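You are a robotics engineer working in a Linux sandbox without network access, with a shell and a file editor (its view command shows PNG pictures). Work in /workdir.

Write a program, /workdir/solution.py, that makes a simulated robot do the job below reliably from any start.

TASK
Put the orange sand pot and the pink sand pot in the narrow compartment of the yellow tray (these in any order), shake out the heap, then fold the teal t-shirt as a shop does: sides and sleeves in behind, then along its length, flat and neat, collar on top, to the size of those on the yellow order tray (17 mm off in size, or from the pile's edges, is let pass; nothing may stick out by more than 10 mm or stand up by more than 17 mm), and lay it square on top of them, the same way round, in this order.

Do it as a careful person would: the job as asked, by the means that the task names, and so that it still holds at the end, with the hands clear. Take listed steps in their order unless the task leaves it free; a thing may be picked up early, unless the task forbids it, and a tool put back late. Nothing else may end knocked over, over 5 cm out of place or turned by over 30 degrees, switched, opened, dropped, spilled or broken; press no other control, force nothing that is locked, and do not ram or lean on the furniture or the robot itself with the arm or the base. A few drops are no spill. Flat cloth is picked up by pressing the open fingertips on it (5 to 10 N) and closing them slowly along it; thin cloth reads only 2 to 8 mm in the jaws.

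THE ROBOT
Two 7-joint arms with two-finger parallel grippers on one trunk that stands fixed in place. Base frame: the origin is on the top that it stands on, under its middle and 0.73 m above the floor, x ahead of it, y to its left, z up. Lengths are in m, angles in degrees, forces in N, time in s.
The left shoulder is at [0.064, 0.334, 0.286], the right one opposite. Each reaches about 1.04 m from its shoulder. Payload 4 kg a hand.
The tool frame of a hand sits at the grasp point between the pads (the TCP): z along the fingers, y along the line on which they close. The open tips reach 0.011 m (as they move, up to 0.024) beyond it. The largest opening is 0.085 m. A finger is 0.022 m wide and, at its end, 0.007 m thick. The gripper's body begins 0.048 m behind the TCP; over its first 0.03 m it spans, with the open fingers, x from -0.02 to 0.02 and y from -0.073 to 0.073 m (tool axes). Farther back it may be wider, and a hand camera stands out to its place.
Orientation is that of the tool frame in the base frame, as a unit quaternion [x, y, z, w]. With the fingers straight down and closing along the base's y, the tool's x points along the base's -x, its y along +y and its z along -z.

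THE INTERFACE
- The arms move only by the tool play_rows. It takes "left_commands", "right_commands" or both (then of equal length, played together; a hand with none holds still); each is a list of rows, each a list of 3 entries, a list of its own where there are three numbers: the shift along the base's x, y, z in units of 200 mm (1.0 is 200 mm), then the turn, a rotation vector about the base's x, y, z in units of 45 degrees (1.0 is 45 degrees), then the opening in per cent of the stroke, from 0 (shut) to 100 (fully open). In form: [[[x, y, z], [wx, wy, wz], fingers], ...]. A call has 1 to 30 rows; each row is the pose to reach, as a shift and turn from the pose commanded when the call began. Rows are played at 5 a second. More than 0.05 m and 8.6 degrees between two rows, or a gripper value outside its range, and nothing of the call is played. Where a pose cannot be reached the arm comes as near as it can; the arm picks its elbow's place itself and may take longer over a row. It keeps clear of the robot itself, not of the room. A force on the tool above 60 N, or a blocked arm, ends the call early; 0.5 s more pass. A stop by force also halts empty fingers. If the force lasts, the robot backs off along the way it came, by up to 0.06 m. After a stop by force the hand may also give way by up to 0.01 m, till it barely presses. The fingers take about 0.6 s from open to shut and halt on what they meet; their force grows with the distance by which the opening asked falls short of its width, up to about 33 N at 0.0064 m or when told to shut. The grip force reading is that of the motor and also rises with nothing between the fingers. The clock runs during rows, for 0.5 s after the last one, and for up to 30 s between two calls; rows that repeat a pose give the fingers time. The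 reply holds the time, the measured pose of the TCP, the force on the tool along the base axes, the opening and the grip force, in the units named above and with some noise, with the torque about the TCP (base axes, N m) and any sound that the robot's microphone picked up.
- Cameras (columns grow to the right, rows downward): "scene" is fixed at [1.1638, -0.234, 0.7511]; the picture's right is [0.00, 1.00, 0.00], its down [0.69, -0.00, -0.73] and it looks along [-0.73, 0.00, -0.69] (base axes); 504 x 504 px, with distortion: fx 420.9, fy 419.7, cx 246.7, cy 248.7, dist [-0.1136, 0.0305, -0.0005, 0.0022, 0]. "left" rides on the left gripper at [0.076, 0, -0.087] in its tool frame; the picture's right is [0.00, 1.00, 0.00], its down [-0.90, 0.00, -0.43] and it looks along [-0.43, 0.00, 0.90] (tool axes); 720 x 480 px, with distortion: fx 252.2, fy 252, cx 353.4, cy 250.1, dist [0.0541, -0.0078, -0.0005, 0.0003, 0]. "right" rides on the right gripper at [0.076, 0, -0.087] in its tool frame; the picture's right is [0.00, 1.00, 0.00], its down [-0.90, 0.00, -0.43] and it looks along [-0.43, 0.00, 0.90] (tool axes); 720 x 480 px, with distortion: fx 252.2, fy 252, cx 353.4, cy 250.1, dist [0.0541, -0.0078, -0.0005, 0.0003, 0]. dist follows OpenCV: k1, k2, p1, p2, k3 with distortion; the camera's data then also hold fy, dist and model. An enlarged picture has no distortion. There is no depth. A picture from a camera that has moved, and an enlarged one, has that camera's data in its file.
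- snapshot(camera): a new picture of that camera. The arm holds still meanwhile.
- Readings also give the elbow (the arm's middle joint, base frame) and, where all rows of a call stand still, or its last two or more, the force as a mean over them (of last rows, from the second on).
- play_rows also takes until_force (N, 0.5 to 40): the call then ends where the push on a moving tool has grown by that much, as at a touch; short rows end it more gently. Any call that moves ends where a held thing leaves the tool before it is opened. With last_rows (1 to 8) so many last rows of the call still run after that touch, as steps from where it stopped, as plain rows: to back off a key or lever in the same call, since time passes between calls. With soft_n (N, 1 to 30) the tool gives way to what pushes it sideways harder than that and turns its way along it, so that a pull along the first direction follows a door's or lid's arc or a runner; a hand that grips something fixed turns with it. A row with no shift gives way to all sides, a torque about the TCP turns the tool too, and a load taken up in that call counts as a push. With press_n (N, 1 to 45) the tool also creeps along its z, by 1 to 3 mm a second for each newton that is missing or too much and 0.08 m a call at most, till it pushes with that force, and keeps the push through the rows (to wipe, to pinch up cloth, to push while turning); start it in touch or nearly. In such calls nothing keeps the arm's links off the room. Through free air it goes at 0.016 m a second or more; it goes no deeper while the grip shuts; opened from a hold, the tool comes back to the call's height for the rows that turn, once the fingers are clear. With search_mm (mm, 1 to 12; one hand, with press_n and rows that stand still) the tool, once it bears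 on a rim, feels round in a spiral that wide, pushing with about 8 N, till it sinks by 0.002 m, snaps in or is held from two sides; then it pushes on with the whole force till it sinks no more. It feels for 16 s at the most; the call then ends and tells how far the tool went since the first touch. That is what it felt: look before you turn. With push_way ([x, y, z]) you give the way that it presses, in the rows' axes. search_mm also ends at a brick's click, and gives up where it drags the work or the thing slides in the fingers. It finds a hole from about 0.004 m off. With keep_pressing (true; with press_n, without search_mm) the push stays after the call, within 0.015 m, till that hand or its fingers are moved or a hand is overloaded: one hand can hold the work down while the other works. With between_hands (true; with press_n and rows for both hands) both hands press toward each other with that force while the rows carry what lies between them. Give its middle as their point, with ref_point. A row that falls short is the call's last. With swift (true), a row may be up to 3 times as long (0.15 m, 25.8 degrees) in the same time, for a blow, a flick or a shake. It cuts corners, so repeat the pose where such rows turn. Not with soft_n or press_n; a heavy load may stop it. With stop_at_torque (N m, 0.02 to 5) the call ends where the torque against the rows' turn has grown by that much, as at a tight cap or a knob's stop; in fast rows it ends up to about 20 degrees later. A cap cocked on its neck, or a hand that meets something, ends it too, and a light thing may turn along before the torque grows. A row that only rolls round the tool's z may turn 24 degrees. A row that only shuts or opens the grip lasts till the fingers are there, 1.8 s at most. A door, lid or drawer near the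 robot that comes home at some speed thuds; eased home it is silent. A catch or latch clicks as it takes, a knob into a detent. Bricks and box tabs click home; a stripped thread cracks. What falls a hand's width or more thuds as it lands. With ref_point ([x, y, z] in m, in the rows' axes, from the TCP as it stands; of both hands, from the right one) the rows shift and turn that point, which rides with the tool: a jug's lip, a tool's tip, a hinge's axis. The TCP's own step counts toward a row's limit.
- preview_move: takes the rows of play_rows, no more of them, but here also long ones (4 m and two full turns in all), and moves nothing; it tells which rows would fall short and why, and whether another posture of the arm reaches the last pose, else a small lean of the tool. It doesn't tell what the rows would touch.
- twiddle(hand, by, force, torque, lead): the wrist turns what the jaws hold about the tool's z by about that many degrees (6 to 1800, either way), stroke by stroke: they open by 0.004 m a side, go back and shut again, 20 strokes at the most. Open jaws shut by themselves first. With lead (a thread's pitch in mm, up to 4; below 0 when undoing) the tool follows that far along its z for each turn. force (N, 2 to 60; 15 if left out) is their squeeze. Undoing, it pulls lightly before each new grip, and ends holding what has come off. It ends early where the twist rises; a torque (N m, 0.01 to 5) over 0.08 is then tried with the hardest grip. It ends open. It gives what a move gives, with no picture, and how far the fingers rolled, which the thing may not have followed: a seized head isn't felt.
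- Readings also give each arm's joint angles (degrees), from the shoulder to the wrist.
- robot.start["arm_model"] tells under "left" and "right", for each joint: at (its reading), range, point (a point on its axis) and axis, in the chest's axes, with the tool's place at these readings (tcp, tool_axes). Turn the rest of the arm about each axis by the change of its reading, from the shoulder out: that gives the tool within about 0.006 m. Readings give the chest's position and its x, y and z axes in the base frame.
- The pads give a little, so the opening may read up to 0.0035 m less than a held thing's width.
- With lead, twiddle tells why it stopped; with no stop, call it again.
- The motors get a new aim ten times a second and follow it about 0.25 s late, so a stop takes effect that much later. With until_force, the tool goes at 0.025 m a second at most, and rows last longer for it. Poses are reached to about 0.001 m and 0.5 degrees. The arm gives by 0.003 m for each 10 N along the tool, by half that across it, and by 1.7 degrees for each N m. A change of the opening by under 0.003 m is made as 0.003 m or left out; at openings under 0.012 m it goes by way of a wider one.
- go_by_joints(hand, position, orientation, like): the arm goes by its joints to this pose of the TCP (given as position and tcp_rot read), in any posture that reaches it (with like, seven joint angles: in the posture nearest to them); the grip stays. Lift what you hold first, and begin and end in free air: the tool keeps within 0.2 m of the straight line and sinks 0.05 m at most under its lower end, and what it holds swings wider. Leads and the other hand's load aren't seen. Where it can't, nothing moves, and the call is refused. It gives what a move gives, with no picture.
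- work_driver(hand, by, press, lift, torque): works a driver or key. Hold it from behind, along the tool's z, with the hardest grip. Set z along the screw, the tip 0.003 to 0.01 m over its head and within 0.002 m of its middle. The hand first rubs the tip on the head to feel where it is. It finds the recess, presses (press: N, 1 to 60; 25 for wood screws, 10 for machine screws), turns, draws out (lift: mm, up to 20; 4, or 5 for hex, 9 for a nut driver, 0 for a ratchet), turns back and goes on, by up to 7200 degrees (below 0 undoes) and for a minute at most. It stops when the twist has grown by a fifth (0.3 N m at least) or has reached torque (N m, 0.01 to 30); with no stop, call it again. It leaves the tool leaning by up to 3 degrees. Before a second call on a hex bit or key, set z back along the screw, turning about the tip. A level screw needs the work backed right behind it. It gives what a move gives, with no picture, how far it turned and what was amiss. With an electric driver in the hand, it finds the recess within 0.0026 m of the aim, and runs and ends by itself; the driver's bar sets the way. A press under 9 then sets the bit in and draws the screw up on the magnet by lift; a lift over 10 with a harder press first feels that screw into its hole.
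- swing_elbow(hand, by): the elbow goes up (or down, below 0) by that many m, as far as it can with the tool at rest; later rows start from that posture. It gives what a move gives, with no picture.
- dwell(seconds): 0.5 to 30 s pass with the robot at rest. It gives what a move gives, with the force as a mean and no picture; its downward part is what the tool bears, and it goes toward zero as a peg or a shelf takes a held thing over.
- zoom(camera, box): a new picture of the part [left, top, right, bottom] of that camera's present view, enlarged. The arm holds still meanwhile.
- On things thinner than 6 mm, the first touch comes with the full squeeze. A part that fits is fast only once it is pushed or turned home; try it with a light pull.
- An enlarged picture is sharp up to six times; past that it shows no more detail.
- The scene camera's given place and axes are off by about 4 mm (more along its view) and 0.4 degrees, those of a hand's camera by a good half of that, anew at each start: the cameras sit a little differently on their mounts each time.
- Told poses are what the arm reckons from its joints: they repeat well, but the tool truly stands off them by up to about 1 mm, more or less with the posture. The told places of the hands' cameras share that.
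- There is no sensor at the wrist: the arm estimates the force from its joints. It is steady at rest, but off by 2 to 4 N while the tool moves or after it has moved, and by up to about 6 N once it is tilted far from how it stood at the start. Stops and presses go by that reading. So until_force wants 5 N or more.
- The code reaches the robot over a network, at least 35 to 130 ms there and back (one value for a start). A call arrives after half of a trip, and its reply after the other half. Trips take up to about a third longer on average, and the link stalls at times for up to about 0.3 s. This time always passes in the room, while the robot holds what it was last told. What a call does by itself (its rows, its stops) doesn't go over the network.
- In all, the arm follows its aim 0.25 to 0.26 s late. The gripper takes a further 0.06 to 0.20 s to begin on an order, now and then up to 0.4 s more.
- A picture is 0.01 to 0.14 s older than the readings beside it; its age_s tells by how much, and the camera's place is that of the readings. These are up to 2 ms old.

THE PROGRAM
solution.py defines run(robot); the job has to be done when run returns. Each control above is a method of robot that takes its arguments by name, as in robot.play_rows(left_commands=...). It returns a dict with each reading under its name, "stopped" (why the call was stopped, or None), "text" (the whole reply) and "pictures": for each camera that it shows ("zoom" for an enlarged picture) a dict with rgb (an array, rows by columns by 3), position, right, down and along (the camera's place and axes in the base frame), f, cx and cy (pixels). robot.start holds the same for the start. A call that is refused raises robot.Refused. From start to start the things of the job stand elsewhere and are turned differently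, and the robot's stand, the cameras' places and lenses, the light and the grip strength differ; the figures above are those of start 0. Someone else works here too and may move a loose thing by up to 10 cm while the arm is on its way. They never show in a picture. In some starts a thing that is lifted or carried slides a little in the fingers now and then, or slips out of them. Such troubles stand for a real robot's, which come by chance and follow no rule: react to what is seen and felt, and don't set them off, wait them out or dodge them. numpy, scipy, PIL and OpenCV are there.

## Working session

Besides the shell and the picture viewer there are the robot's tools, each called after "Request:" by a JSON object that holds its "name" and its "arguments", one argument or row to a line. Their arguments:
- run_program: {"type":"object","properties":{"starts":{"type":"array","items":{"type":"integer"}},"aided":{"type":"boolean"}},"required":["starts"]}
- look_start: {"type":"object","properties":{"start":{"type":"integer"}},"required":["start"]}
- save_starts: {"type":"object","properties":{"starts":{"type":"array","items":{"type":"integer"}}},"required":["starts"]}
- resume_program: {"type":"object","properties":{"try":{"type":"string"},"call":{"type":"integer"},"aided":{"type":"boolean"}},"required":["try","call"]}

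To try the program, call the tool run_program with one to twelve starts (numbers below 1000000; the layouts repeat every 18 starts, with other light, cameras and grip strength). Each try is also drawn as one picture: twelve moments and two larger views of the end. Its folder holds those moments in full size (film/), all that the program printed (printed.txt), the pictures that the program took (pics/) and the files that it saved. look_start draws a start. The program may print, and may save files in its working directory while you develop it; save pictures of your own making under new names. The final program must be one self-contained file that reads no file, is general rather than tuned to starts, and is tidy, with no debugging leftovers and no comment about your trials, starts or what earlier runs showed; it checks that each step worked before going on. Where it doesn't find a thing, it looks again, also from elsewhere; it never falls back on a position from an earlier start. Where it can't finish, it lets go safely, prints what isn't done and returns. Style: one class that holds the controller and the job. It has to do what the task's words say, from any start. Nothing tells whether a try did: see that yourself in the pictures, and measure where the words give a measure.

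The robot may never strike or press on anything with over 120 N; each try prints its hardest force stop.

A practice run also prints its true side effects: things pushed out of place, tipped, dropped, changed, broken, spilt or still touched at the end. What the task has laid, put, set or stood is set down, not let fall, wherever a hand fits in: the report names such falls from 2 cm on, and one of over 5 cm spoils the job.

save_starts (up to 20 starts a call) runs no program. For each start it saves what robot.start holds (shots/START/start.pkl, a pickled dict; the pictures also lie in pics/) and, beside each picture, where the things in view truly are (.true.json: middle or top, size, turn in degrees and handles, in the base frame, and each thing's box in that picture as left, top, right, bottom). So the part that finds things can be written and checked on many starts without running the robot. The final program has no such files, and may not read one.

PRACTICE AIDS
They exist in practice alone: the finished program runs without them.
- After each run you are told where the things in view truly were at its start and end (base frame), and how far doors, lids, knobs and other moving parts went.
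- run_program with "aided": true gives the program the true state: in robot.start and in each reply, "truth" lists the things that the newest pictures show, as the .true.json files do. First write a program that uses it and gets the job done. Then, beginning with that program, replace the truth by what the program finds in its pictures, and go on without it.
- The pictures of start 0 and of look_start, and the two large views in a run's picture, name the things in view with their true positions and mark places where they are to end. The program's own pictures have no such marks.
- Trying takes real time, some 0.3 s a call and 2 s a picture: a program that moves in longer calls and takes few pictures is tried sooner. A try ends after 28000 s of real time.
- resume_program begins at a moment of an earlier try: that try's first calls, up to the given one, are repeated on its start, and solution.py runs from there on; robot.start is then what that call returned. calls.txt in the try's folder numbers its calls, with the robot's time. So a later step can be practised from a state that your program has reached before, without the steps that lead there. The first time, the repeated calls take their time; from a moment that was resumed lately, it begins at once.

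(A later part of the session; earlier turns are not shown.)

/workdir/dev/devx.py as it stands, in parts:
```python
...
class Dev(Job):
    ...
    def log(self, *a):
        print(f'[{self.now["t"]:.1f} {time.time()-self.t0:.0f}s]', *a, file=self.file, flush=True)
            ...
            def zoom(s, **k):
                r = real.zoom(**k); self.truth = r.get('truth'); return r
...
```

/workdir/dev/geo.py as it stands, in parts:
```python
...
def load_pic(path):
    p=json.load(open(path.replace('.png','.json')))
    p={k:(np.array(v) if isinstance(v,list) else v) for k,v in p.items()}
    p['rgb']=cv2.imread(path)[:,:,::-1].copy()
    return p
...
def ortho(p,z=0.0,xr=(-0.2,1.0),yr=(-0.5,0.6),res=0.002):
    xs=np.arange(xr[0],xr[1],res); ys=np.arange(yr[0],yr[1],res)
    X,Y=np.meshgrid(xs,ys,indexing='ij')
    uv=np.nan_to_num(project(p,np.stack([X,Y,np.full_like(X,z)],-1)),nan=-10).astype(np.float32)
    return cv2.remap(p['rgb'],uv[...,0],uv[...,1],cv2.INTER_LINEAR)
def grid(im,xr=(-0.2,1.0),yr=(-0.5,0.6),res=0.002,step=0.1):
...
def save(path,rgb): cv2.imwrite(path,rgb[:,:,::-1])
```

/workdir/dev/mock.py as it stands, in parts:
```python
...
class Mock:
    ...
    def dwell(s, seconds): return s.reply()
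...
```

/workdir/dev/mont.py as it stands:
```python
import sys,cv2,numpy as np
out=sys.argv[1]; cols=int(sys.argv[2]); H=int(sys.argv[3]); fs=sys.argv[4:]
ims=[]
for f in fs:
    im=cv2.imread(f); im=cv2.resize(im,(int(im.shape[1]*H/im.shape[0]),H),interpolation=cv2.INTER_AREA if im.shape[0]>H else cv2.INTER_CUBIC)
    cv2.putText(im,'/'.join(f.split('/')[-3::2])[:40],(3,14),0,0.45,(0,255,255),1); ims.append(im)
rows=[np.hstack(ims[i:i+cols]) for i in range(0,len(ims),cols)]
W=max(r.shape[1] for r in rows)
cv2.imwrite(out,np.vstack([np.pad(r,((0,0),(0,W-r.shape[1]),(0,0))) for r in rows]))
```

View /tmp/m.png

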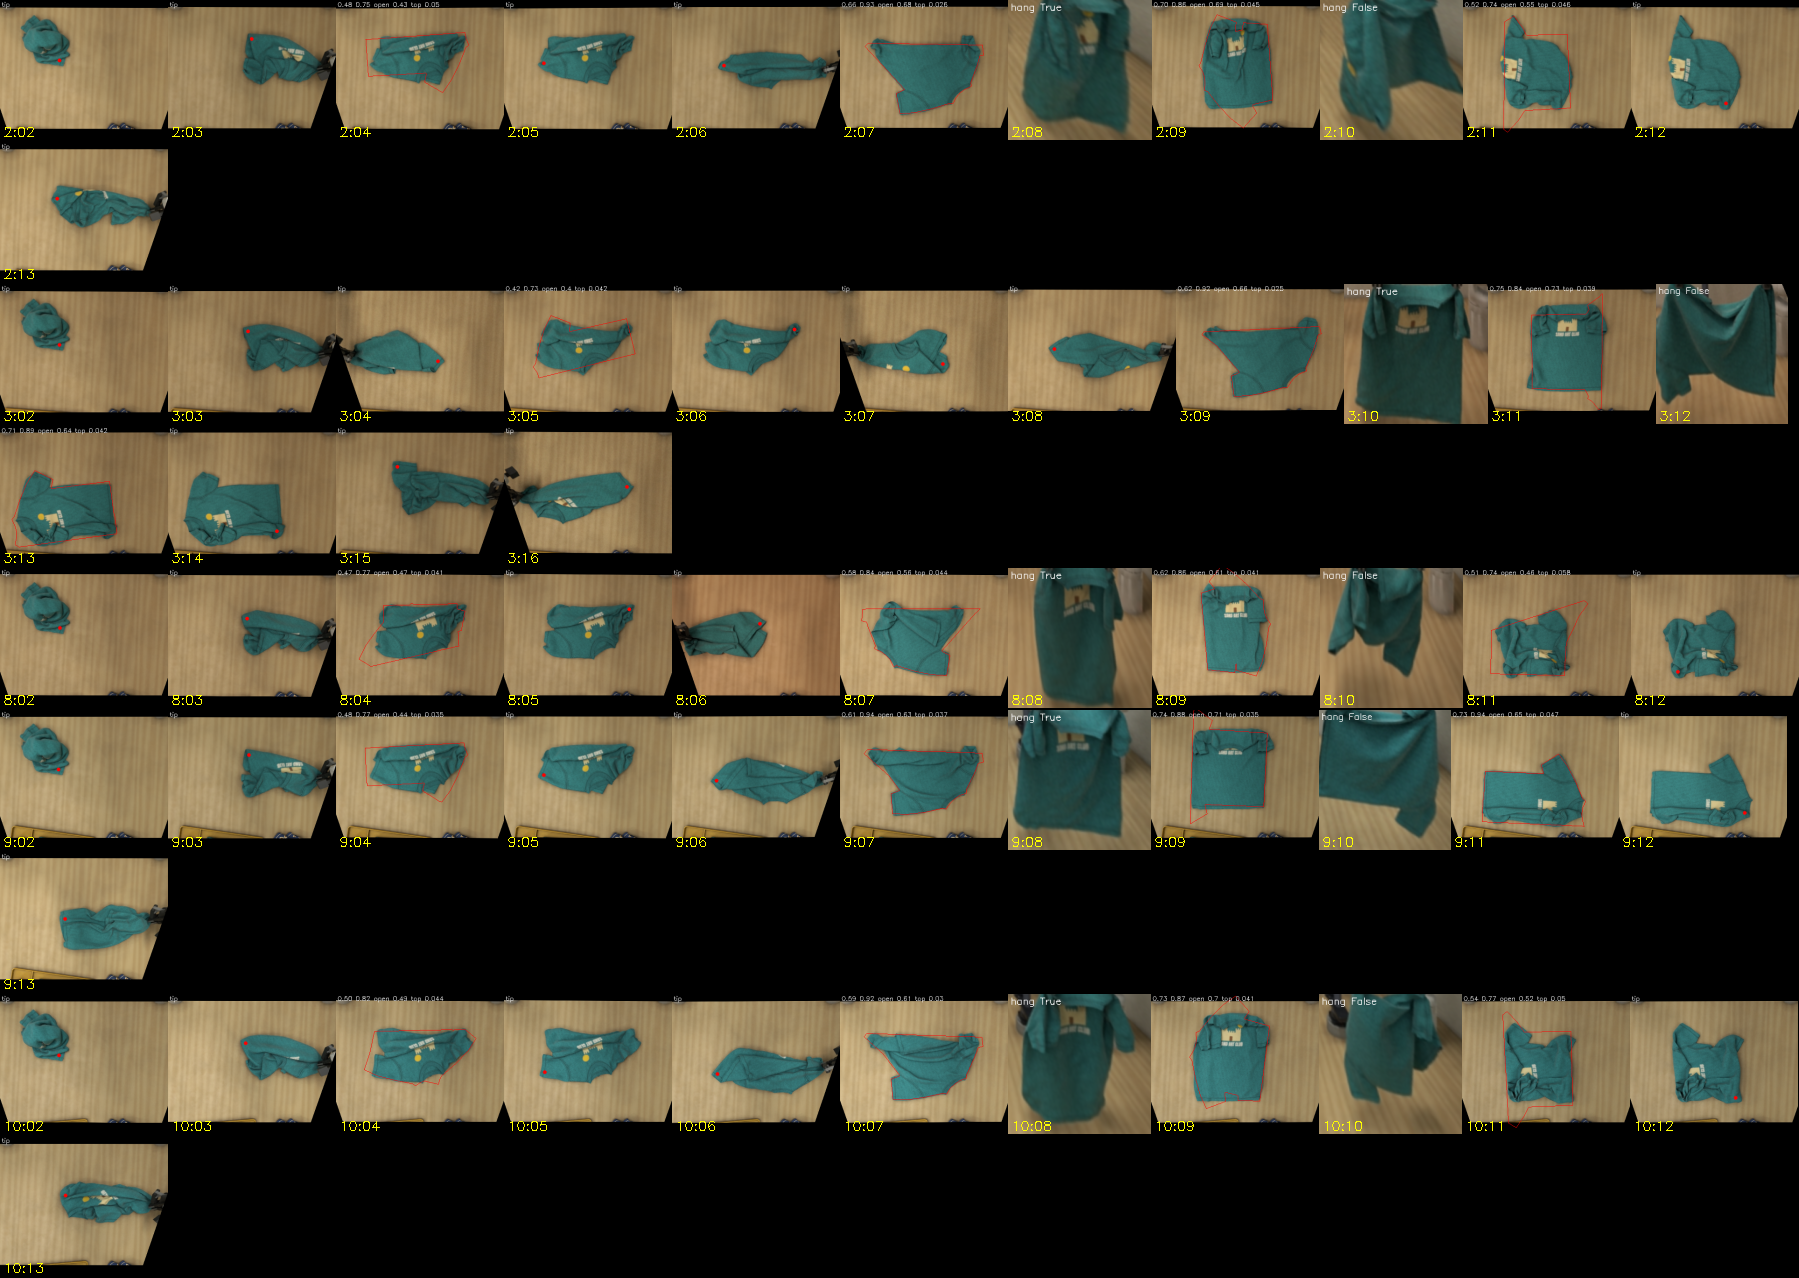

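```bash
cd /workdir/runs; python3 - <<'E'
import re
last=(0,0)
for l in open('008_start1/log.txt'):
    m=re.match(r'\[([\d.]+) (\d+)s\]\s+(.*)',l)
    if not m: continue
    t,r=float(m.group(1)),int(m.group(2))
    if t>last[0] and t>60:
        print(f'{t:6.1f} {t-last[0]:5.1f} {r-last[1]:4d} {(r-last[1])/(t-last[0]):5.1f}',re.sub(r'F \[.*','',m.group(3))[:85])
    elif 'DONE' in l: print(l[:30])
    if t>last[0]: last=(t,r)
E
```

```text
[56.0 149s] POTS DONE namespac
  61.5   3.5   11   3.1 move r (0.400,-0.339,0.2001) yaw 180 lean (0,-0) gap 0.0836 
  66.7   5.2   13   2.5 move l (0.321,-0.112,0.1110) yaw 101 lean (0,-0) gap 0.0336 
  68.6   1.9   52  27.4 move l (0.320,-0.113,0.0047) yaw 101 lean (0,-0) gap 0.0336 
  69.8   1.2   42  35.0 press l (0.321,-0.114,0.0034) yaw 101 lean (-0,-0) gap 0.0336 
  75.3   5.5  195  35.5 press l (0.319,-0.115,0.0044) yaw 101 lean (-0,-0) gap 0.0043 
  79.4   4.1  142  34.6 move l (0.371,-0.248,0.5254) yaw 101 lean (15,-29) gap 0.0024 
  84.4   5.0  177  35.4 move l (0.370,0.280,0.0154) yaw 101 lean (0,-0) gap 0.0024 
  86.7   2.3   73  31.7 move r (0.365,-0.079,0.4305) yaw 180 lean (-0,0) gap 0.0836 
  91.6   4.9  143  29.2 move r (0.327,-0.082,0.1109) yaw 173 lean (-0,-0) gap 0.034 
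  93.5   1.9   47  24.7 move r (0.327,-0.082,0.0041) yaw 173 lean (0,0) gap 0.034 
  94.6   1.1   31  28.2 press r (0.328,-0.081,0.0031) yaw 173 lean (0,0) gap 0.034 
 100.2   5.6  191  34.1 press r (0.328,-0.080,0.0031) yaw 173 lean (0,0) gap 0.0041 
 102.8   2.6  100  38.5 move l (0.460,0.181,0.4003) yaw 101 lean (-0,0) gap 0.0024 
 105.7   2.9   95  32.8 move l (0.460,0.182,0.3794) yaw 101 lean (-0,-0) gap 0.0024 
 107.7   2.0   71  35.5 move l (0.658,0.180,0.3443) yaw 101 lean (3,-1) gap 0.0024 
 111.7   4.0  102  25.5 move l (0.260,0.181,0.0088) yaw 101 lean (1,-0) gap 0.0024 
 113.7   2.0   77  38.5 move l (0.260,0.180,0.0091) yaw 101 lean (1,-0) gap 0.0344 
 114.9   1.2   40  33.3 move l (0.258,0.182,0.0972) yaw 101 lean (0,-0) gap 0.0344 
 117.5   2.6   24   9.2 move l (0.400,0.340,0.1992) yaw 101 lean (0,-0) gap 0.0344 
 128.9  11.4   29   2.5 move l (0.494,0.188,0.1100) yaw 141 lean (-0,0) gap 0.0344 
 130.8   1.9   41  21.6 move l (0.493,0.189,0.0057) yaw 141 lean (0,-0) gap 0.0344 
 132.0   1.2   44  36.7 press l (0.494,0.188,0.0014) yaw 141 lean (0,-0) gap 0.0344 
 137.5   5.5  230  41.8 press l (0.495,0.188,0.0024) yaw 141 lean (1,-0) gap 0.0032 
 140.5   3.0  146  48.7 move l (0.397,0.132,0.4508) yaw 90 lean (-0,1) gap 0.0032 
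 142.9   2.4   94  39.2 move l (0.113,0.096,0.4297) yaw 90 lean (0,0) gap 0.0032 
 147.4   4.5  183  40.7 move l (0.550,0.096,0.0058) yaw 90 lean (-0,0) gap 0.0032 
 148.6   1.2   32  26.7 move l (0.550,0.096,0.0062) yaw 90 lean (0,-0) gap 0.034 
 149.7   1.1   25  22.7 move l (0.550,0.095,0.0968) yaw 90 lean (0,-0) gap 0.034 
 152.8   3.1    8   2.6 move l (0.399,0.341,0.1998) yaw 90 lean (0,0) gap 0.034 
 165.4  12.6   31   2.5 move l (0.209,0.117,0.1103) yaw 62 lean (0,0) gap 0.034 
 166.5   1.1   12  10.9 move l (0.209,0.117,0.0048) yaw 62 lean (-0,-0) gap 0.034 
 167.7   1.2   42  35.0 press l (0.210,0.117,0.0007) yaw 62 lean (0,-0) gap 0.0344 
 173.2   5.5  233  42.4 press l (0.210,0.116,0.0021) yaw 62 lean (0,-0) gap 0.0028 
 176.1   2.9  139  47.9 move l (0.399,0.124,0.4189) yaw 90 lean (-0,0) gap 0.0028 
 178.1   2.0   88  44.0 move l (0.630,0.113,0.4067) yaw 90 lean (9,-4) gap 0.0028 
 182.5   4.4  180  40.9 move l (0.190,0.113,0.0070) yaw 90 lean (0,-0) gap 0.0028 
 183.7   1.2   35  29.2 move l (0.191,0.113,0.0071) yaw 90 lean (0,-0) gap 0.034 
 184.8   1.1   30  27.3 move l (0.189,0.113,0.0966) yaw 90 lean (0,0) gap 0.034 
 188.0   3.2    8   2.5 move l (0.400,0.340,0.1996) yaw 90 lean (0,0) gap 0.034 
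[188.0 3413s] SPREAD DONE

 199.8  11.8   30   2.5 move l (0.536,0.081,0.1101) yaw 181 lean (-0,-0) gap 0.034 
 200.9   1.1   12  10.9 move l (0.536,0.082,0.0049) yaw 180 lean (0,-0) gap 0.034 
 202.1   1.2   33  27.5 press l (0.537,0.081,0.0014) yaw 180 lean (0,-0) gap 0.034 
 207.6   5.5  201  36.5 press l (0.538,0.081,0.0025) yaw 180 lean (0,0) gap 0.0041 
 210.5   2.9  103  35.5 move l (0.538,-0.077,0.3557) yaw 180 lean (6,-5) gap 0.0036 
 215.5   5.0  165  33.0 move l (0.541,-0.095,0.0102) yaw 180 lean (-0,-30) gap 0.0036 
 216.7   1.2   25  20.8 move l (0.541,-0.095,0.0104) yaw 180 lean (-0,-30) gap 0.0336 
 218.0   1.3   17  13.1 move l (0.541,-0.051,0.0997) yaw 180 lean (0,-30) gap 0.0336 
[218.0 3996s] SIDES DONE

 220.9   2.9    6   2.1 move l (0.400,0.341,0.1999) yaw 180 lean (-0,0) gap 0.0336 
 222.9   2.0    5   2.5 move l (0.400,0.340,0.1997) yaw 180 lean (-0,0) gap 0.0336 
 224.3   1.4    4   2.9 move l (0.400,0.340,0.2001) yaw 180 lean (0,-0) gap 0.0336 
 239.6  15.3   29   1.9 move l (0.357,-0.110,0.1137) yaw 270 lean (-0,-6) gap 0.0336 
 240.7   1.1    9   8.2 move l (0.357,-0.109,0.0095) yaw 270 lean (-0,-6) gap 0.0336 
 241.9   1.2   26  21.7 press l (0.357,-0.111,0.0037) yaw 270 lean (0,-6) gap 0.0336 
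 243.0   1.1   38  34.5 press l (0.358,-0.112,0.0044) yaw 270 lean (0,-7) gap 0.002 
 249.3   6.3  227  36.0 move l (0.821,0.027,0.2833) yaw 173 lean (28,-13) gap 0.002 
 253.2   3.9  123  31.5 move l (0.791,-0.229,0.0606) yaw 173 lean (29,-26) gap 0.002 
 254.4   1.2   39  32.5 move l (0.791,-0.230,0.0612) yaw 173 lean (29,-27) gap 0.034 
 255.7   1.3   24  18.5 move l (0.749,-0.190,0.1500) yaw 173 lean (29,-27) gap 0.034 
[255.7 4526s] PILE DONE

 259.4   3.7    7   1.9 move l (0.399,0.339,0.1999) yaw 173 lean (-0,0) gap 0.034 
 260.8   1.4    4   2.9 move l (0.401,0.340,0.1994) yaw 173 lean (-0,0) gap 0.034 
 268.7   7.9   50   6.3 move r (0.662,-0.034,0.1247) yaw 173 lean (0,0) gap 0.0 
 270.7   2.0    3   1.5 move l (0.400,0.340,0.2000) yaw 173 lean (0,-0) gap 0.034 
 272.1   1.4    5   3.6 move l (0.400,0.340,0.1999) yaw 173 lean (-0,-0) gap 0.034 
```

```bash
cd /workdir/runs; ls 008_start1/pics | grep png | tr '\n' ' '; cd ../dev; python3 mont.py /tmp/m.png 3 420 $(ls ../runs/008_start1/pics/*zoom.png | tail -8 | head -5) $(ls ../runs/008_start6/pics/*zoom.png | tail -8 | head -2)  $(ls ../runs/008_start4/pics/*zoom.png | tail -8 | head -2)
```

```text
000_left.png 000_right.png 000_scene.png 006_zoom.png 008_zoom.png 022_zoom.png 024_zoom.png 037_zoom.png 040_zoom.png 054_zoom.png 071_zoom.png 082_zoom.png 089_zoom.png 099_zoom.png 106_zoom.png 121_zoom.png 123_zoom.png 125_zoom.png 134_zoom.png 137_zoom.png 141_zoom.png 143_zoom.png 144_zoom.png 149_zoom.png 151_zoom.png 152_zoom.png 
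```

View /tmp/m.png

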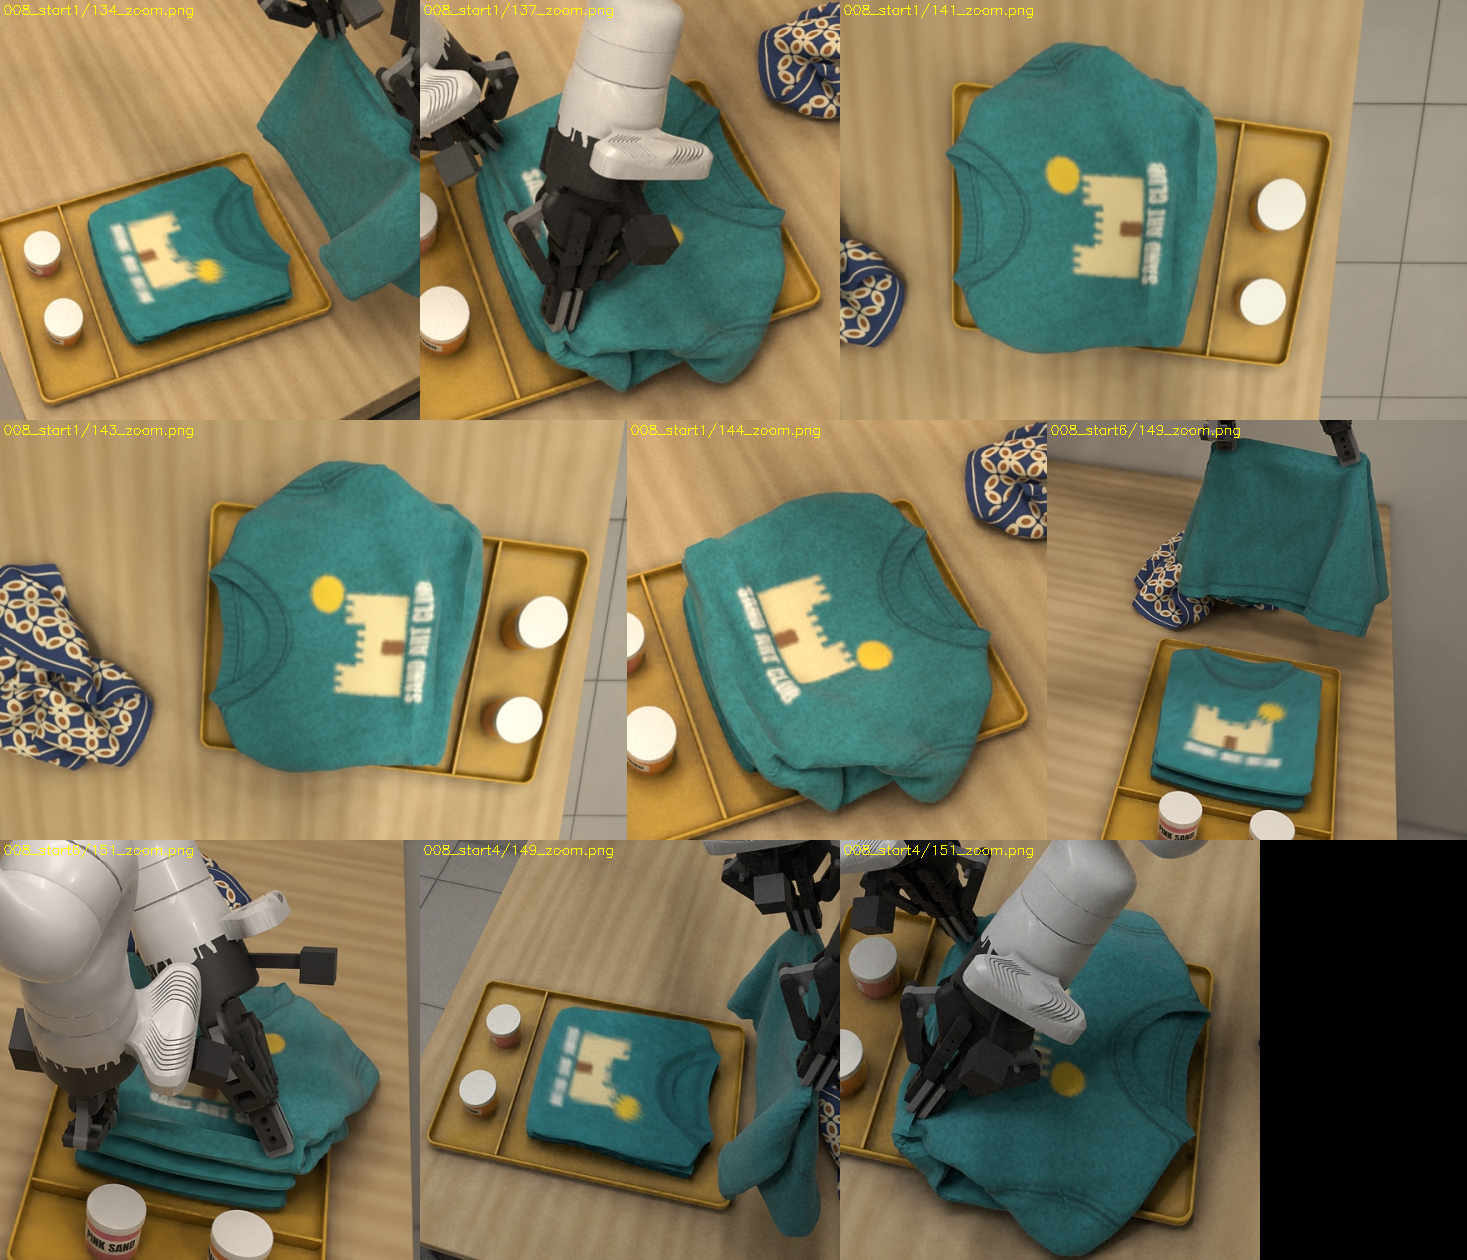

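```bash
cd /workdir/runs; ls; for d in 001* 002* 003* 004* 005*; do echo $d $(ls $d/pics/*.png | wc -l) $(tail -1 $d/calls.txt); done; sed -n 100,203p ../dev/e4.py
```

```text
002_start2
003_start0
004_start0
005_start0
005_start1
005_start2
005_start3
006_start0
006_start1
006_start10
006_start11
006_start2
006_start3
006_start4
006_start5
006_start6
006_start7
006_start8
006_start9
007_start0
007_start1
007_start10
007_start11
007_start2
007_start3
007_start4
007_start5
007_start6
007_start7
007_start8
007_start9
008_start0
008_start1
008_start10
008_start11
008_start2
008_start3
008_start4
008_start5
008_start6
008_start7
008_start8
008_start9
001* 0
002_start2 3
003_start0 6 16 31.3 s snapshot
004_start0 7 24 44.7 s snapshot
005_start0 7 19 43.6 s snapshot
005_start1 7 18 45.0 s snapshot
005_start2 7 19 45.7 s snapshot
005_start3 7 18 48.2 s snapshot
    s.look('right', 'heap', (0.33, -0.16))
    t = s.shirt('heap')
    C = np.array(t['own_corners']); c = np.array(t['centre'])
    k = 2 + np.argmax(C[2:, 0])
    v = unit(flat(c - C[k]))
    s.path([{'right': dict(p=[0.4, -0.42, 0.3])}])
    s.pinch({'left': (C[k] + v * 0.008, yaw_for(v))})
    spot = s.trail('left')
    s.pinch({'right': spot})
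    s.release(['left'])
    spot = s.trail('right')
    s.pinch({'left': spot})
    sep = np.linalg.norm(flat(s.pos('left') - s.pos('right')))
    s.lay(sep, 0.28, 1, stretch=3 if me < 3 else 0)
    for attempt in range(2):
        t = s.look('left', 'spread', also=s.park('right'))
        C, Nk, Hm, u, w = s.frame(t)
        ccw = np.cross(C[2] - C[0], C[3] - C[1])[2] > 0
        s.log('face up', ccw, 'hem', np.linalg.norm(C[0] - C[1]), 'span', np.linalg.norm(C[2] - C[3]), 'len', np.linalg.norm(Nk - Hm))
        if attempt == 1: break
        c = np.array(t['centre'])
        items = [(C[i] + unit(flat(c - C[i])) * 0.014, i) for i in (0, 1)]
        job = dict(zip(('left', 'right'), sorted(items, key=lambda i: -i[0][1])))
        s.pinch({h: (p, yaw_for(c - p)) for h, (p, i) in job.items()})
        way = 1 if job['left'][1] == 0 else -1
        s.lay(0.235, 0.34, way, stretch=3 if 3 <= me < 6 else 0)
    if t['lies_open'] < 0.8 or ccw:
        s.log('not flat'); return
    half = 0.090
    L = np.linalg.norm(flat(Nk) - Hm) + 0.012
    for k in (1, -1):
        items = []
        for i in range(4):
            d = (C[i] - Hm) @ w
            if d * k > 0:
                p = flat(C[i]) - k * w * 0.012 + u * (0.018 if i < 2 else -0.025)
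                d = (p - Hm) @ w
                items.append((p, p - 2 * (d - k * half) * w + k * w * 0.006))
        job = s.fold(items, u if V['along'] else w)
        s.over(job)
        t = s.look('left', 'side', also=s.park('right'))
    top = 0.046 + 0.034
    def carry(job, line):
        """line: centre, direction of the first grip, height for each leg"""
        h0 = [h for h in job if job[h][1] == 0][0]
        sep = np.linalg.norm(flat(s.pos('left') - s.pos('right')))
        c0 = flat(s.pos('left') + s.pos('right')) / 2
        e0 = unit(flat(s.pos(h0)) - c0)
        y0 = {h: s.pose(h)[3] for h in SH}
        prev = (c0, 0.0, 0.03)
        for n, (c, e, z, snap) in enumerate(line):
            ang = np.arctan2(np.cross(e0, e)[2], e0 @ e) if e is not None else prev[1]
            c = prev[0] if c is None else c
            m = max(1, int(abs(ang - prev[1]) / 0.3))
            legs = []
            for f in np.arange(1, m + 1) / m:
                aa = prev[1] + f * (ang - prev[1]); ee = Rot.from_euler('z', aa).apply(e0)
                cc = prev[0] + f * (c - prev[0]) + [0, 0, prev[2] + f * (z - prev[2])]
                legs.append({h: dict(p=cc + ee * sep / 2 * (1 if h == h0 else -1), yaw=np.clip(y0[h] + np.degrees(aa), 10, 330)) for h in SH})
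            prev = (c, ang, z)
            s.pending = getattr(s, 'pending', []) + legs
            if snap:
                s.path(s.pending); s.pending = []
                s.state('carry %d' % n); s.shirt('carry %d' % n)
                if snap > 1: s.snap('left'); s.snap('right')
    if V['final'] in (0, 1):
        Lc = L - 0.035
        items = [(Hm + u * Lc + w * k * (half - 0.014), i) for i, k in enumerate((1, -1))]
        job = s.fold(items, u)
        flap = L - 0.225
        if V['final'] == 0:
            mid = Hm + u * flap
            carry(job, [(Hm + u * (Lc - 0.04), None, 0.11, 0), (mid, None, Lc - flap, 2), (mid - u * (Lc - flap - 0.06), None, 0.1, 0), (mid - u * (Lc - flap), None, 0.04, 1)])
        else:
            f0 = pile - py * 0.1145
            carry(job, [(Hm + u * (Lc - 0.04), None, 0.11, 0), (Hm + u * 0.05, None, Lc + 0.05, 0), (np.array([0.42, 0, 0]), None, Lc + 0.11, 2), (f0 + py * flap, px, Lc + 0.11, 1),
                        (f0 + py * (flap - 0.01), px, Lc + top - 0.02, 0), (f0, px, Lc - flap + top - 0.01, 1), (f0 + py * (Lc - flap - 0.02), px, top + 0.03, 0), (f0 + py * (Lc - flap), px, top + 0.005, 1)])
    else:
        flap = L - 0.222
        items = [(Hm + u * 0.014 + w * k * (half - 0.018), Hm + u * (2 * flap - 0.02) + w * k * (half - 0.018)) for k in (1, -1)]
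        job = s.fold(items, u)
        s.over(job)
        t = s.look('left', 'hem', also=s.park('right'))
        if V['final'] == 2:
            items = [(Hm + u * (flap + 0.016) + w * k * (half - 0.014), i) for i, k in enumerate((1, -1))]
            job = s.fold(items, u)
            f0 = pile - py * 0.1145
            carry(job, [(Hm + u * (flap + 0.05), None, 0.11, 0), (Hm + u * (flap + 0.18), None, 0.27, 0), (np.array([0.42, 0, 0]), None, 0.32, 2), (f0 + py * 0.25, px, 0.32, 1),
                        (f0 + py * 0.24, px, top + 0.19, 0), (f0 + py * 0.13, px, top + 0.1, 1), (f0 + py * 0.02, px, top + 0.005, 1)])
        else:
            k = np.sign(u[0])
            items = [(Hm + u * d + w * k * (half - 0.016), i) for i, d in enumerate((L - 0.05, flap + 0.03))]
            job = s.fold(items, w)
            mid = Hm + u * (L + flap - 0.02) / 2
            carry(job, [(mid + w * k * (half - 0.05), None, 0.11, 0), (mid - w * k * half, None, 0.19, 2), (mid - w * k * (3 * half - 0.05), None, 0.08, 0), (mid - w * k * (3 * half - 0.016), None, 0.04, 1)])
    s.release(SH)
    c = flat(s.shirt('released')['centre'])
    s.path([{'left': dict(p=[0.38, 0.3, 0.3]), 'right': dict(p=[0.45, -0.3, 0.3])}, {'right': dict(p=c + [-0.12 if c[0] > 0.55 else 0, 0, 0.3], yaw=180, g=100)}])
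    s.shirt('end', 'right')
    s.robot.zoom(camera='right', box=[143, 0, 563, 280])
    p = s.snap('scene'); d = c + [0, 0, 0.04] - p['position']; z = d @ p['along']
    uu = p['cx'] + p['f'] * (d @ p['right']) / z; vv = p['cy'] + p['f'] * (d @ p['down']) / z; r = p['f'] * 0.19 / z
    s.robot.zoom(camera='scene', box=[int(max(0, uu - r)), int(max(0, vv - r)), int(min(504, uu + r)), int(min(504, vv + r))])
    s.log('done')ls: cannot access '001*/pics/*.png': No such file or directory
tail: cannot open '001*/calls.txt' for reading: No such file or directory
tail: cannot open '002_start2/calls.txt' for reading: No such file or directory
```

```bash
cd /workdir/runs; for k in 0 1 2 3 4 5 6 7 8 9 10 11; do echo -n "$k: "; ls 006_start$k/pics/*zoom.png | wc -l;  done | tr '\n' ' '; cat ../dev/o1.py; grep -m1 -h "final" 006_start*/log.txt 006_start*/printed.txt 2>/dev/null | head -12 | cut -c1-150
```

```text
0: 5 1: 5 2: 5 3: 5 4: 5 5: 5 6: 10 7: 5 8: 5 9: 5 10: 5 11: 5 import geo,numpy as np,sys,glob,cv2
def strip(run,idx,xr=(0.1,0.65),yr=(-0.3,0.3),res=0.001):
    fs=sorted(glob.glob(f'/workdir/runs/{run}/pics/*zoom.png'))
    p=geo.load_pic(fs[idx]); 
    return geo.grid(geo.ortho(p,0.003,xr,yr,res),xr,yr,res,0.05)
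if __name__=='__main__':
    items=[a.split(':') for a in sys.argv[3:]]
    ims=[strip(r,int(i)) for r,i in items]
    c=int(sys.argv[2])
    while len(ims)%c: ims.append(ims[0]*0)
    geo.save(sys.argv[1],np.vstack([np.hstack(ims[i:i+c]) for i in range(0,len(ims),c)]))
0 {'g': 30, 'press': 7, 'n': 1, 'along': False, 'final': 0}
1 {'g': 45, 'press': 7, 'n': 1, 'along': False, 'final': 1}
10 {'g': 30, 'press': 7, 'n': 1, 'along': False, 'final': 2}
11 {'g': 45, 'press': 7, 'n': 4, 'along': False, 'final': 3}
2 {'g': 30, 'press': 7, 'n': 4, 'along': True, 'final': 2}
3 {'g': 45, 'press': 7, 'n': 1, 'along': True, 'final': 3}
4 {'g': 30, 'press': 7, 'n': 1, 'along': False, 'final': 0}
5 {'g': 45, 'press': 7, 'n': 4, 'along': False, 'final': 1}
6 {'g': 30, 'press': 7, 'n': 1, 'along': False, 'final': 2}
7 {'g': 45, 'press': 7, 'n': 1, 'along': False, 'final': 3}
8 {'g': 30, 'press': 7, 'n': 4, 'along': True, 'final': 0}
9 {'g': 45, 'press': 7, 'n': 1, 'along': True, 'final': 1}
```

```bash
cd /workdir/dev; python3 mont.py /tmp/m.png 3 400 $(ls ../runs/006_start6/pics/*zoom.png | tail -6); grep -h "lies_open\|open" ../runs/006_start6/log.txt | cut -c1-330 | tail -8
```

```text
grep: ../runs/006_start6/log.txt: No such file or directory
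```

View /tmp/m.png

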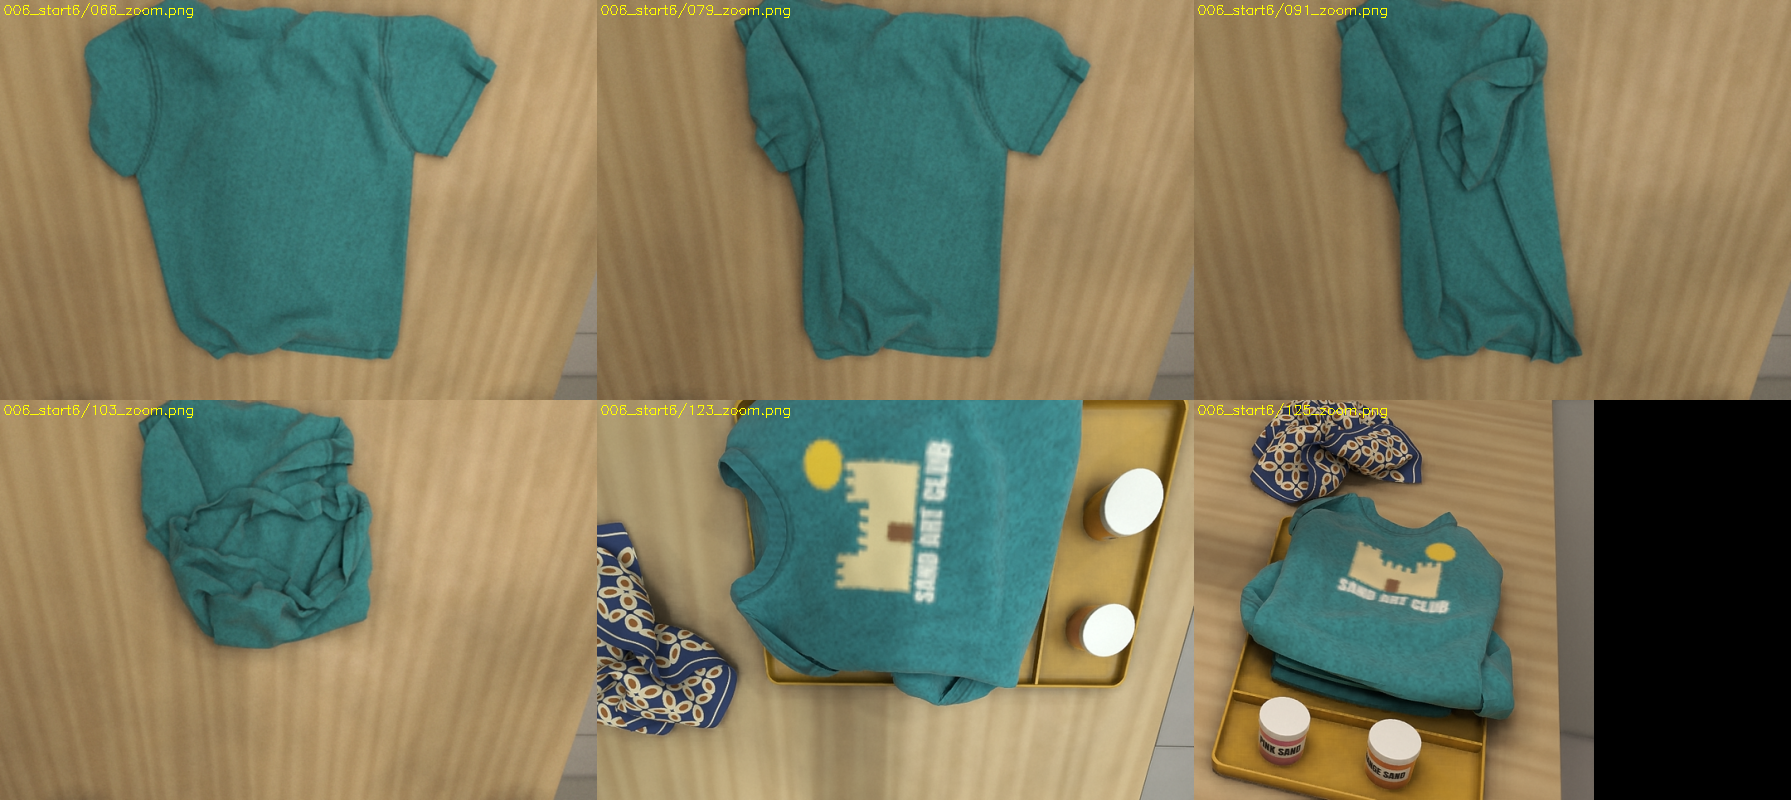

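```bash
cd /workdir/dev; cat > o2.py <<'E'
import geo,numpy as np,sys,glob,cv2
# args: cols xr0 xr1 yr0 yr1 res z run:call ...
c=int(sys.argv[1]); a=list(map(float,sys.argv[2:8])); xr,yr,res,z=a[:2],a[2:4],a[4],a[5]
ims=[]
for it in sys.argv[8:]:
    r,i=it.split(':'); fs=sorted(glob.glob(f'/workdir/runs/{r}/pics/*zoom.png'))
    p=geo.load_pic(fs[int(i)]); im=geo.ortho(p,z,xr,yr,res).astype(float)
    im=np.clip(im*min(2,235/np.percentile(im,99.5)),0,255).astype(np.uint8)
    im=geo.grid(im,xr,yr,res,0.05 if res<0.0009 else 0.1); cv2.putText(im,it,(40,im.shape[0]-6),0,0.5,(255,255,255),1); ims.append(im)
while len(ims)%c: ims.append(ims[0]*0)
geo.save('/tmp/m.png',np.vstack([np.hstack(ims[i:i+c]) for i in range(0,len(ims),c)]))
E
python3 o2.py 2 0.1 0.39 -0.3 -0.02 0.0005 0.01 008_start1:5 008_start2:5; cp /tmp/m.png /tmp/m1.png; python3 o2.py 3 0.1 0.62 -0.3 0.3 0.001 0.005 008_start2:7 008_start2:9 008_start2:11 008_start9:9 008_start9:11 008_start3:13; grep -h "] pass\|truth" ../runs/008_start9/log.txt | tail -8 | cut -c1-250
```

```text
[116.4 1680s] truth {'own_corners': [[0.434, 0.061, 0.005], [0.285, -0.203, 0.002], [0.369, -0.204, 0.003], [0.285, 0.186, 0.001]], 'neck': [0.398, 0.049, 0.008], 'lies_open': 0.44, 'top_z': 0.035}
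[143.5 2265s] truth {'own_corners': [[0.38, -0.195, 0.004], [0.362, -0.038, 0.04], [0.385, 0.268, 0.012], [0.369, -0.137, 0.001]], 'neck': [0.465, 0.078, 0.002], 'lies_open': 0.42, 'top_z': 0.044}
[167.9 2983s] truth {'own_corners': [[0.261, -0.24, 0.003], [0.34, -0.065, 0.002], [0.269, 0.208, 0.018], [0.527, -0.12, 0.009]], 'neck': [0.46, 0.124, 0.002], 'lies_open': 0.63, 'top_z': 0.037}
[167.9 2983s] pass shoulders [np.complex128(0.489+0.003j), np.complex128(0.337+0.198j)] 0.24522687161617676
[200.4 3842s] truth {'own_corners': [[0.495, -0.178, 0.002], [0.495, 0.121, 0.002], [0.237, 0.152, 0.019], [0.259, -0.147, 0.024]], 'neck': [0.238, -0.02, 0.006], 'lies_open': 0.71, 'top_z': 0.035}
[200.4 3842s] pass hem [np.complex128(0.189+0.123j), np.complex128(0.469+0.103j)] 0.2820588745030697
[241.2 4466s] truth {'own_corners': [[0.338, -0.215, 0.002], [0.552, -0.169, 0.002], [0.546, 0.03, 0.032], [0.27, 0.115, 0.011]], 'neck': [0.512, 0.202, 0.003], 'lies_open': 0.65, 'top_z': 0.047}
[270.1 4936s] truth {'own_corners': [[0.34, -0.095, 0.002], [0.394, -0.088, 0.014], [0.345, 0.12, 0.019], [0.396, 0.114, 0.001]], 'neck': [0.358, 0.277, 0.012], 'lies_open': 0.39, 'top_z': 0.064}
```

View /tmp/m1.png

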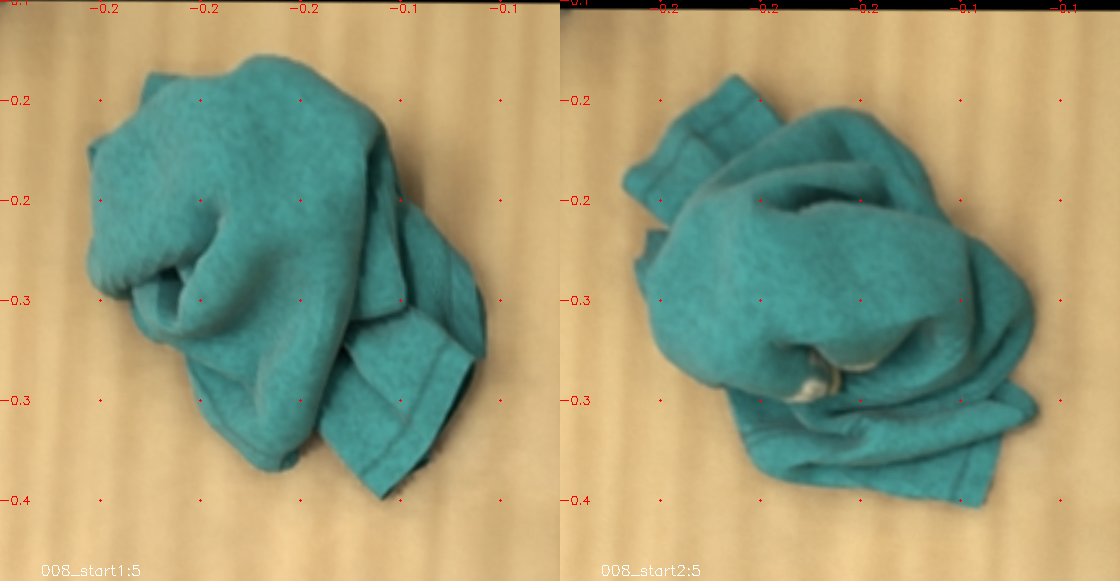

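View /tmp/m.png

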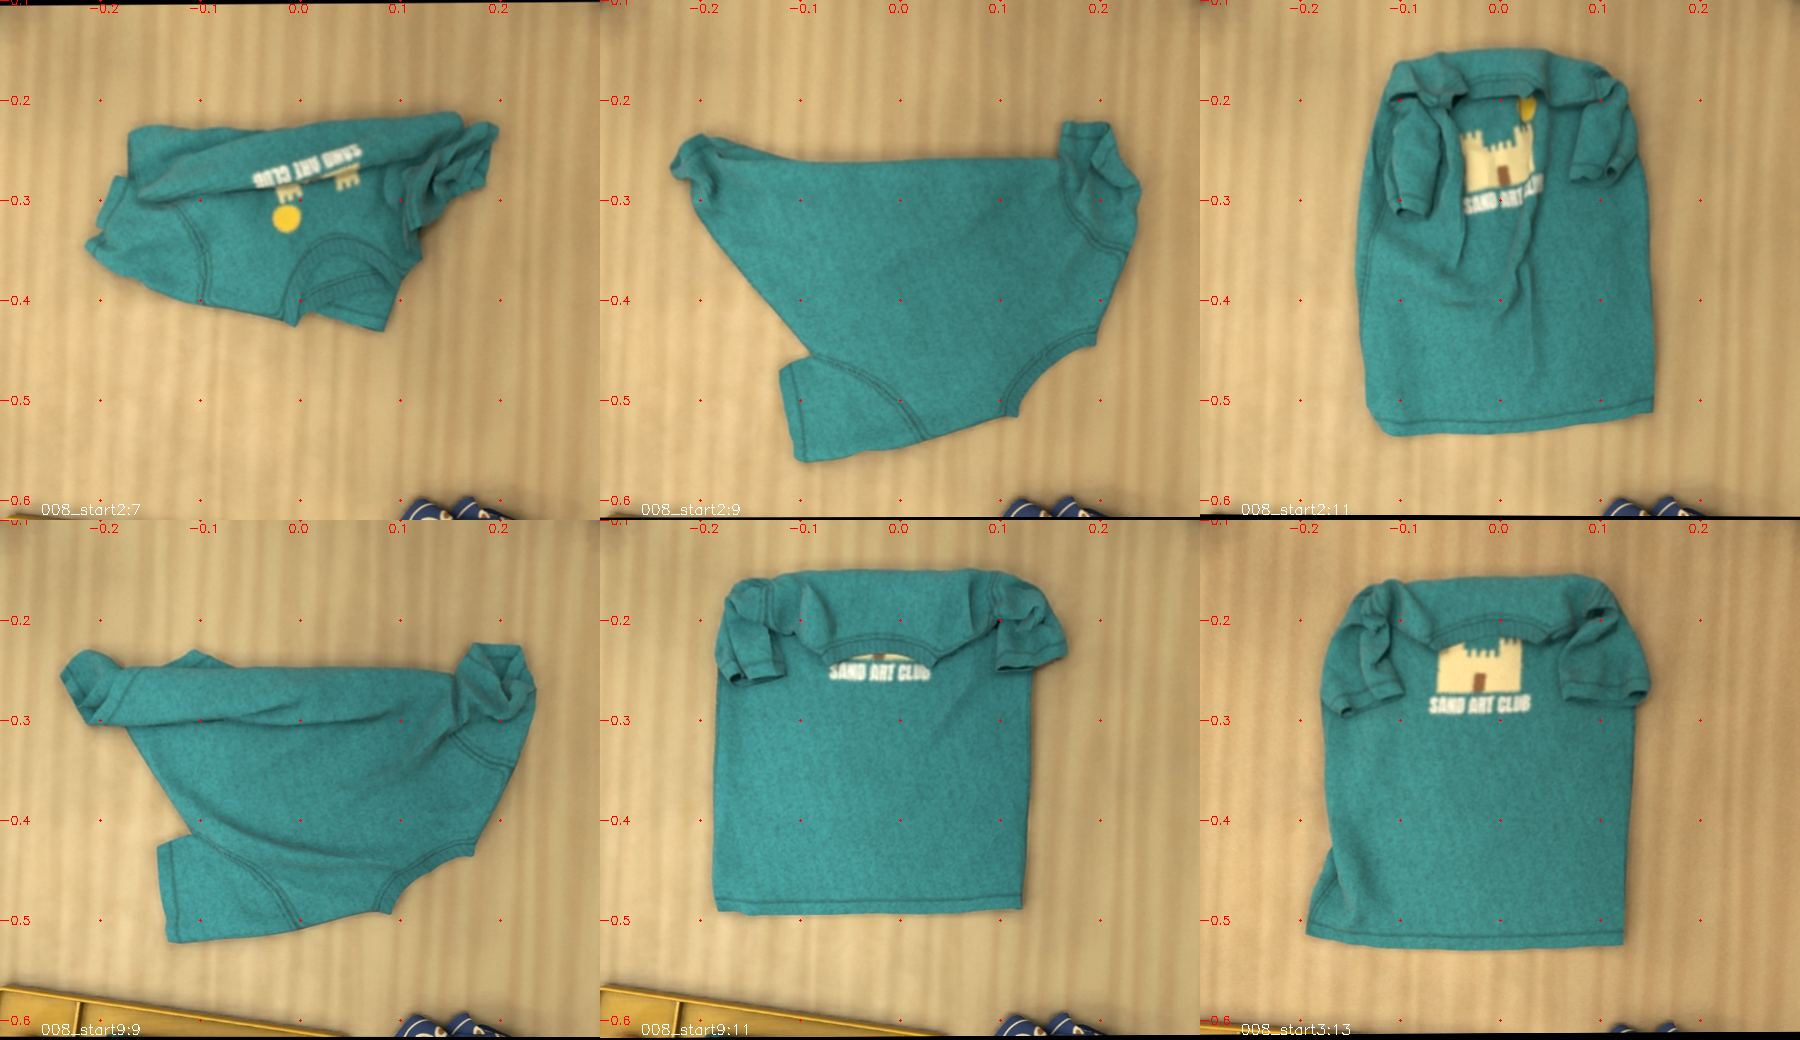

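```bash
cd /workdir; cp solution.py dev/sol_008.py; cat > solution.py <<'E'
import time
def run(robot):
    print('begin', time.time() % 10000)
    robot.dwell(seconds=8)
    print('end', time.time() % 10000)
E
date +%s | cut -c7-; sed -n '100,125p' runs/008_start1/calls.txt | tr '\n' ';'
```

```text
4000
100 239.6 s play_rows;101 240.7 s play_rows;102 241.9 s play_rows;103 243.0 s play_rows;104 249.3 s play_rows;105 249.4 s zoom;106 253.2 s play_rows;107 253.2 s zoom;108 254.4 s play_rows;109 255.7 s play_rows;110 259.4 s play_rows;111 259.5 s zoom;112 260.8 s play_rows;113 260.8 s zoom;114 260.9 s zoom;115 267.6 s play_rows;116 268.7 s play_rows;117 270.7 s play_rows;118 270.7 s zoom;119 272.1 s play_rows;120 272.1 s zoom;121 272.2 s zoom;
```

Request:
{"name": "resume_program", "arguments": {
  "try": "007_start0",
  "call": 2
}}

```text
start 0: the program ran to its end; ended at 16 s after 1 calls; force stops 0; side effects: none; picture: runs/009_start0/film.png
truly, at the start (base frame, m): orange sand pot middle [0.52, -0.274, 0.022], turned -11.0 degrees; narrow compartment of the yellow tray top [0.73, -0.289, 0.004], turned -13.0 degrees; pink sand pot middle [0.506, -0.153, 0.022], turned -1.0 degrees; teal t-shirt middle [0.235, -0.159, 0.032], its own corners (two of the hem, then the upper outer ends) [[0.239, -0.238, 0.001], [0.23, -0.166, 0.001], [0.333, -0.11, 0.001], [0.158, -0.214, 0.001]], the middle of its top edge [0.257, -0.075, 0.005], 20% lying open
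truly, at the end (base frame, m): orange sand pot middle [0.52, -0.274, 0.022], turned -11.0 degrees; narrow compartment of the yellow tray top [0.73, -0.289, 0.004], turned -13.0 degrees; pink sand pot middle [0.506, -0.153, 0.022], turned -1.0 degrees; teal t-shirt middle [0.235, -0.159, 0.032], its own corners (two of the hem, then the upper outer ends) [[0.239, -0.238, 0.001], [0.23, -0.166, 0.001], [0.333, -0.11, 0.001], [0.158, -0.214, 0.001]], the middle of its top edge [0.257, -0.075, 0.005], 20% lying open; batik mat middle [0.692, 0.18, 0.024], its own corners [[0.651, 0.261, 0.001], [0.789, 0.179, 0.003], [0.74, 0.238, 0.024], [0.624, 0.122, 0.001]], 22% lying open
begin 4083.8485062122345
end 4095.0101461410522
```

Request:
{"name": "resume_program", "arguments": {
  "try": "007_start1",
  "call": 2
}}

```text
start 1: the program ran to its end; ended at 25 s after 1 calls; force stops 0; side effects: none; picture: runs/010_start1/film.png
truly, at the start (base frame, m): orange sand pot middle [0.499, -0.229, 0.022], turned -12.0 degrees; narrow compartment of the yellow tray top [0.701, -0.303, 0.004], turned -7.0 degrees; pink sand pot middle [0.51, -0.14, 0.022], turned -14.0 degrees; teal t-shirt middle [0.235, -0.159, 0.032], its own corners (two of the hem, then the upper outer ends) [[0.239, -0.238, 0.001], [0.23, -0.166, 0.001], [0.333, -0.11, 0.001], [0.158, -0.214, 0.001]], the middle of its top edge [0.257, -0.075, 0.005], 20% lying open; batik mat middle [0.692, 0.18, 0.024], its own corners [[0.651, 0.261, 0.001], [0.789, 0.179, 0.003], [0.74, 0.238, 0.024], [0.624, 0.122, 0.001]], 22% lying open; folded teal t-shirt middle [0.723, -0.126, 0.035], turned -6.0 degrees; folded teal t-shirt middle [0.721, -0.128, 0.014], turned -7.0 degrees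; yellow order tray middle [0.717, -0.168, 0.008], turned -7.0 degrees
truly, at the end (base frame, m): orange sand pot middle [0.499, -0.229, 0.022], turned -12.0 degrees; narrow compartment of the yellow tray top [0.701, -0.303, 0.004], turned -7.0 degrees; pink sand pot middle [0.51, -0.14, 0.022], turned -14.0 degrees; teal t-shirt middle [0.235, -0.159, 0.032], its own corners (two of the hem, then the upper outer ends) [[0.239, -0.238, 0.001], [0.23, -0.166, 0.001], [0.333, -0.11, 0.001], [0.158, -0.214, 0.001]], the middle of its top edge [0.257, -0.075, 0.005], 20% lying open; batik mat middle [0.692, 0.18, 0.024], its own corners [[0.651, 0.261, 0.001], [0.789, 0.179, 0.003], [0.74, 0.238, 0.024], [0.624, 0.122, 0.001]], 22% lying open; folded teal t-shirt middle [0.723, -0.126, 0.035], turned -6.0 degrees; yellow order tray middle [0.717, -0.168, 0.008], turned -7.0 degrees; folded teal t-shirt middle [0.721, -0.128, 0.014], turned -7.0 degrees
begin 4187.097617864609
end 4195.308041334152
```

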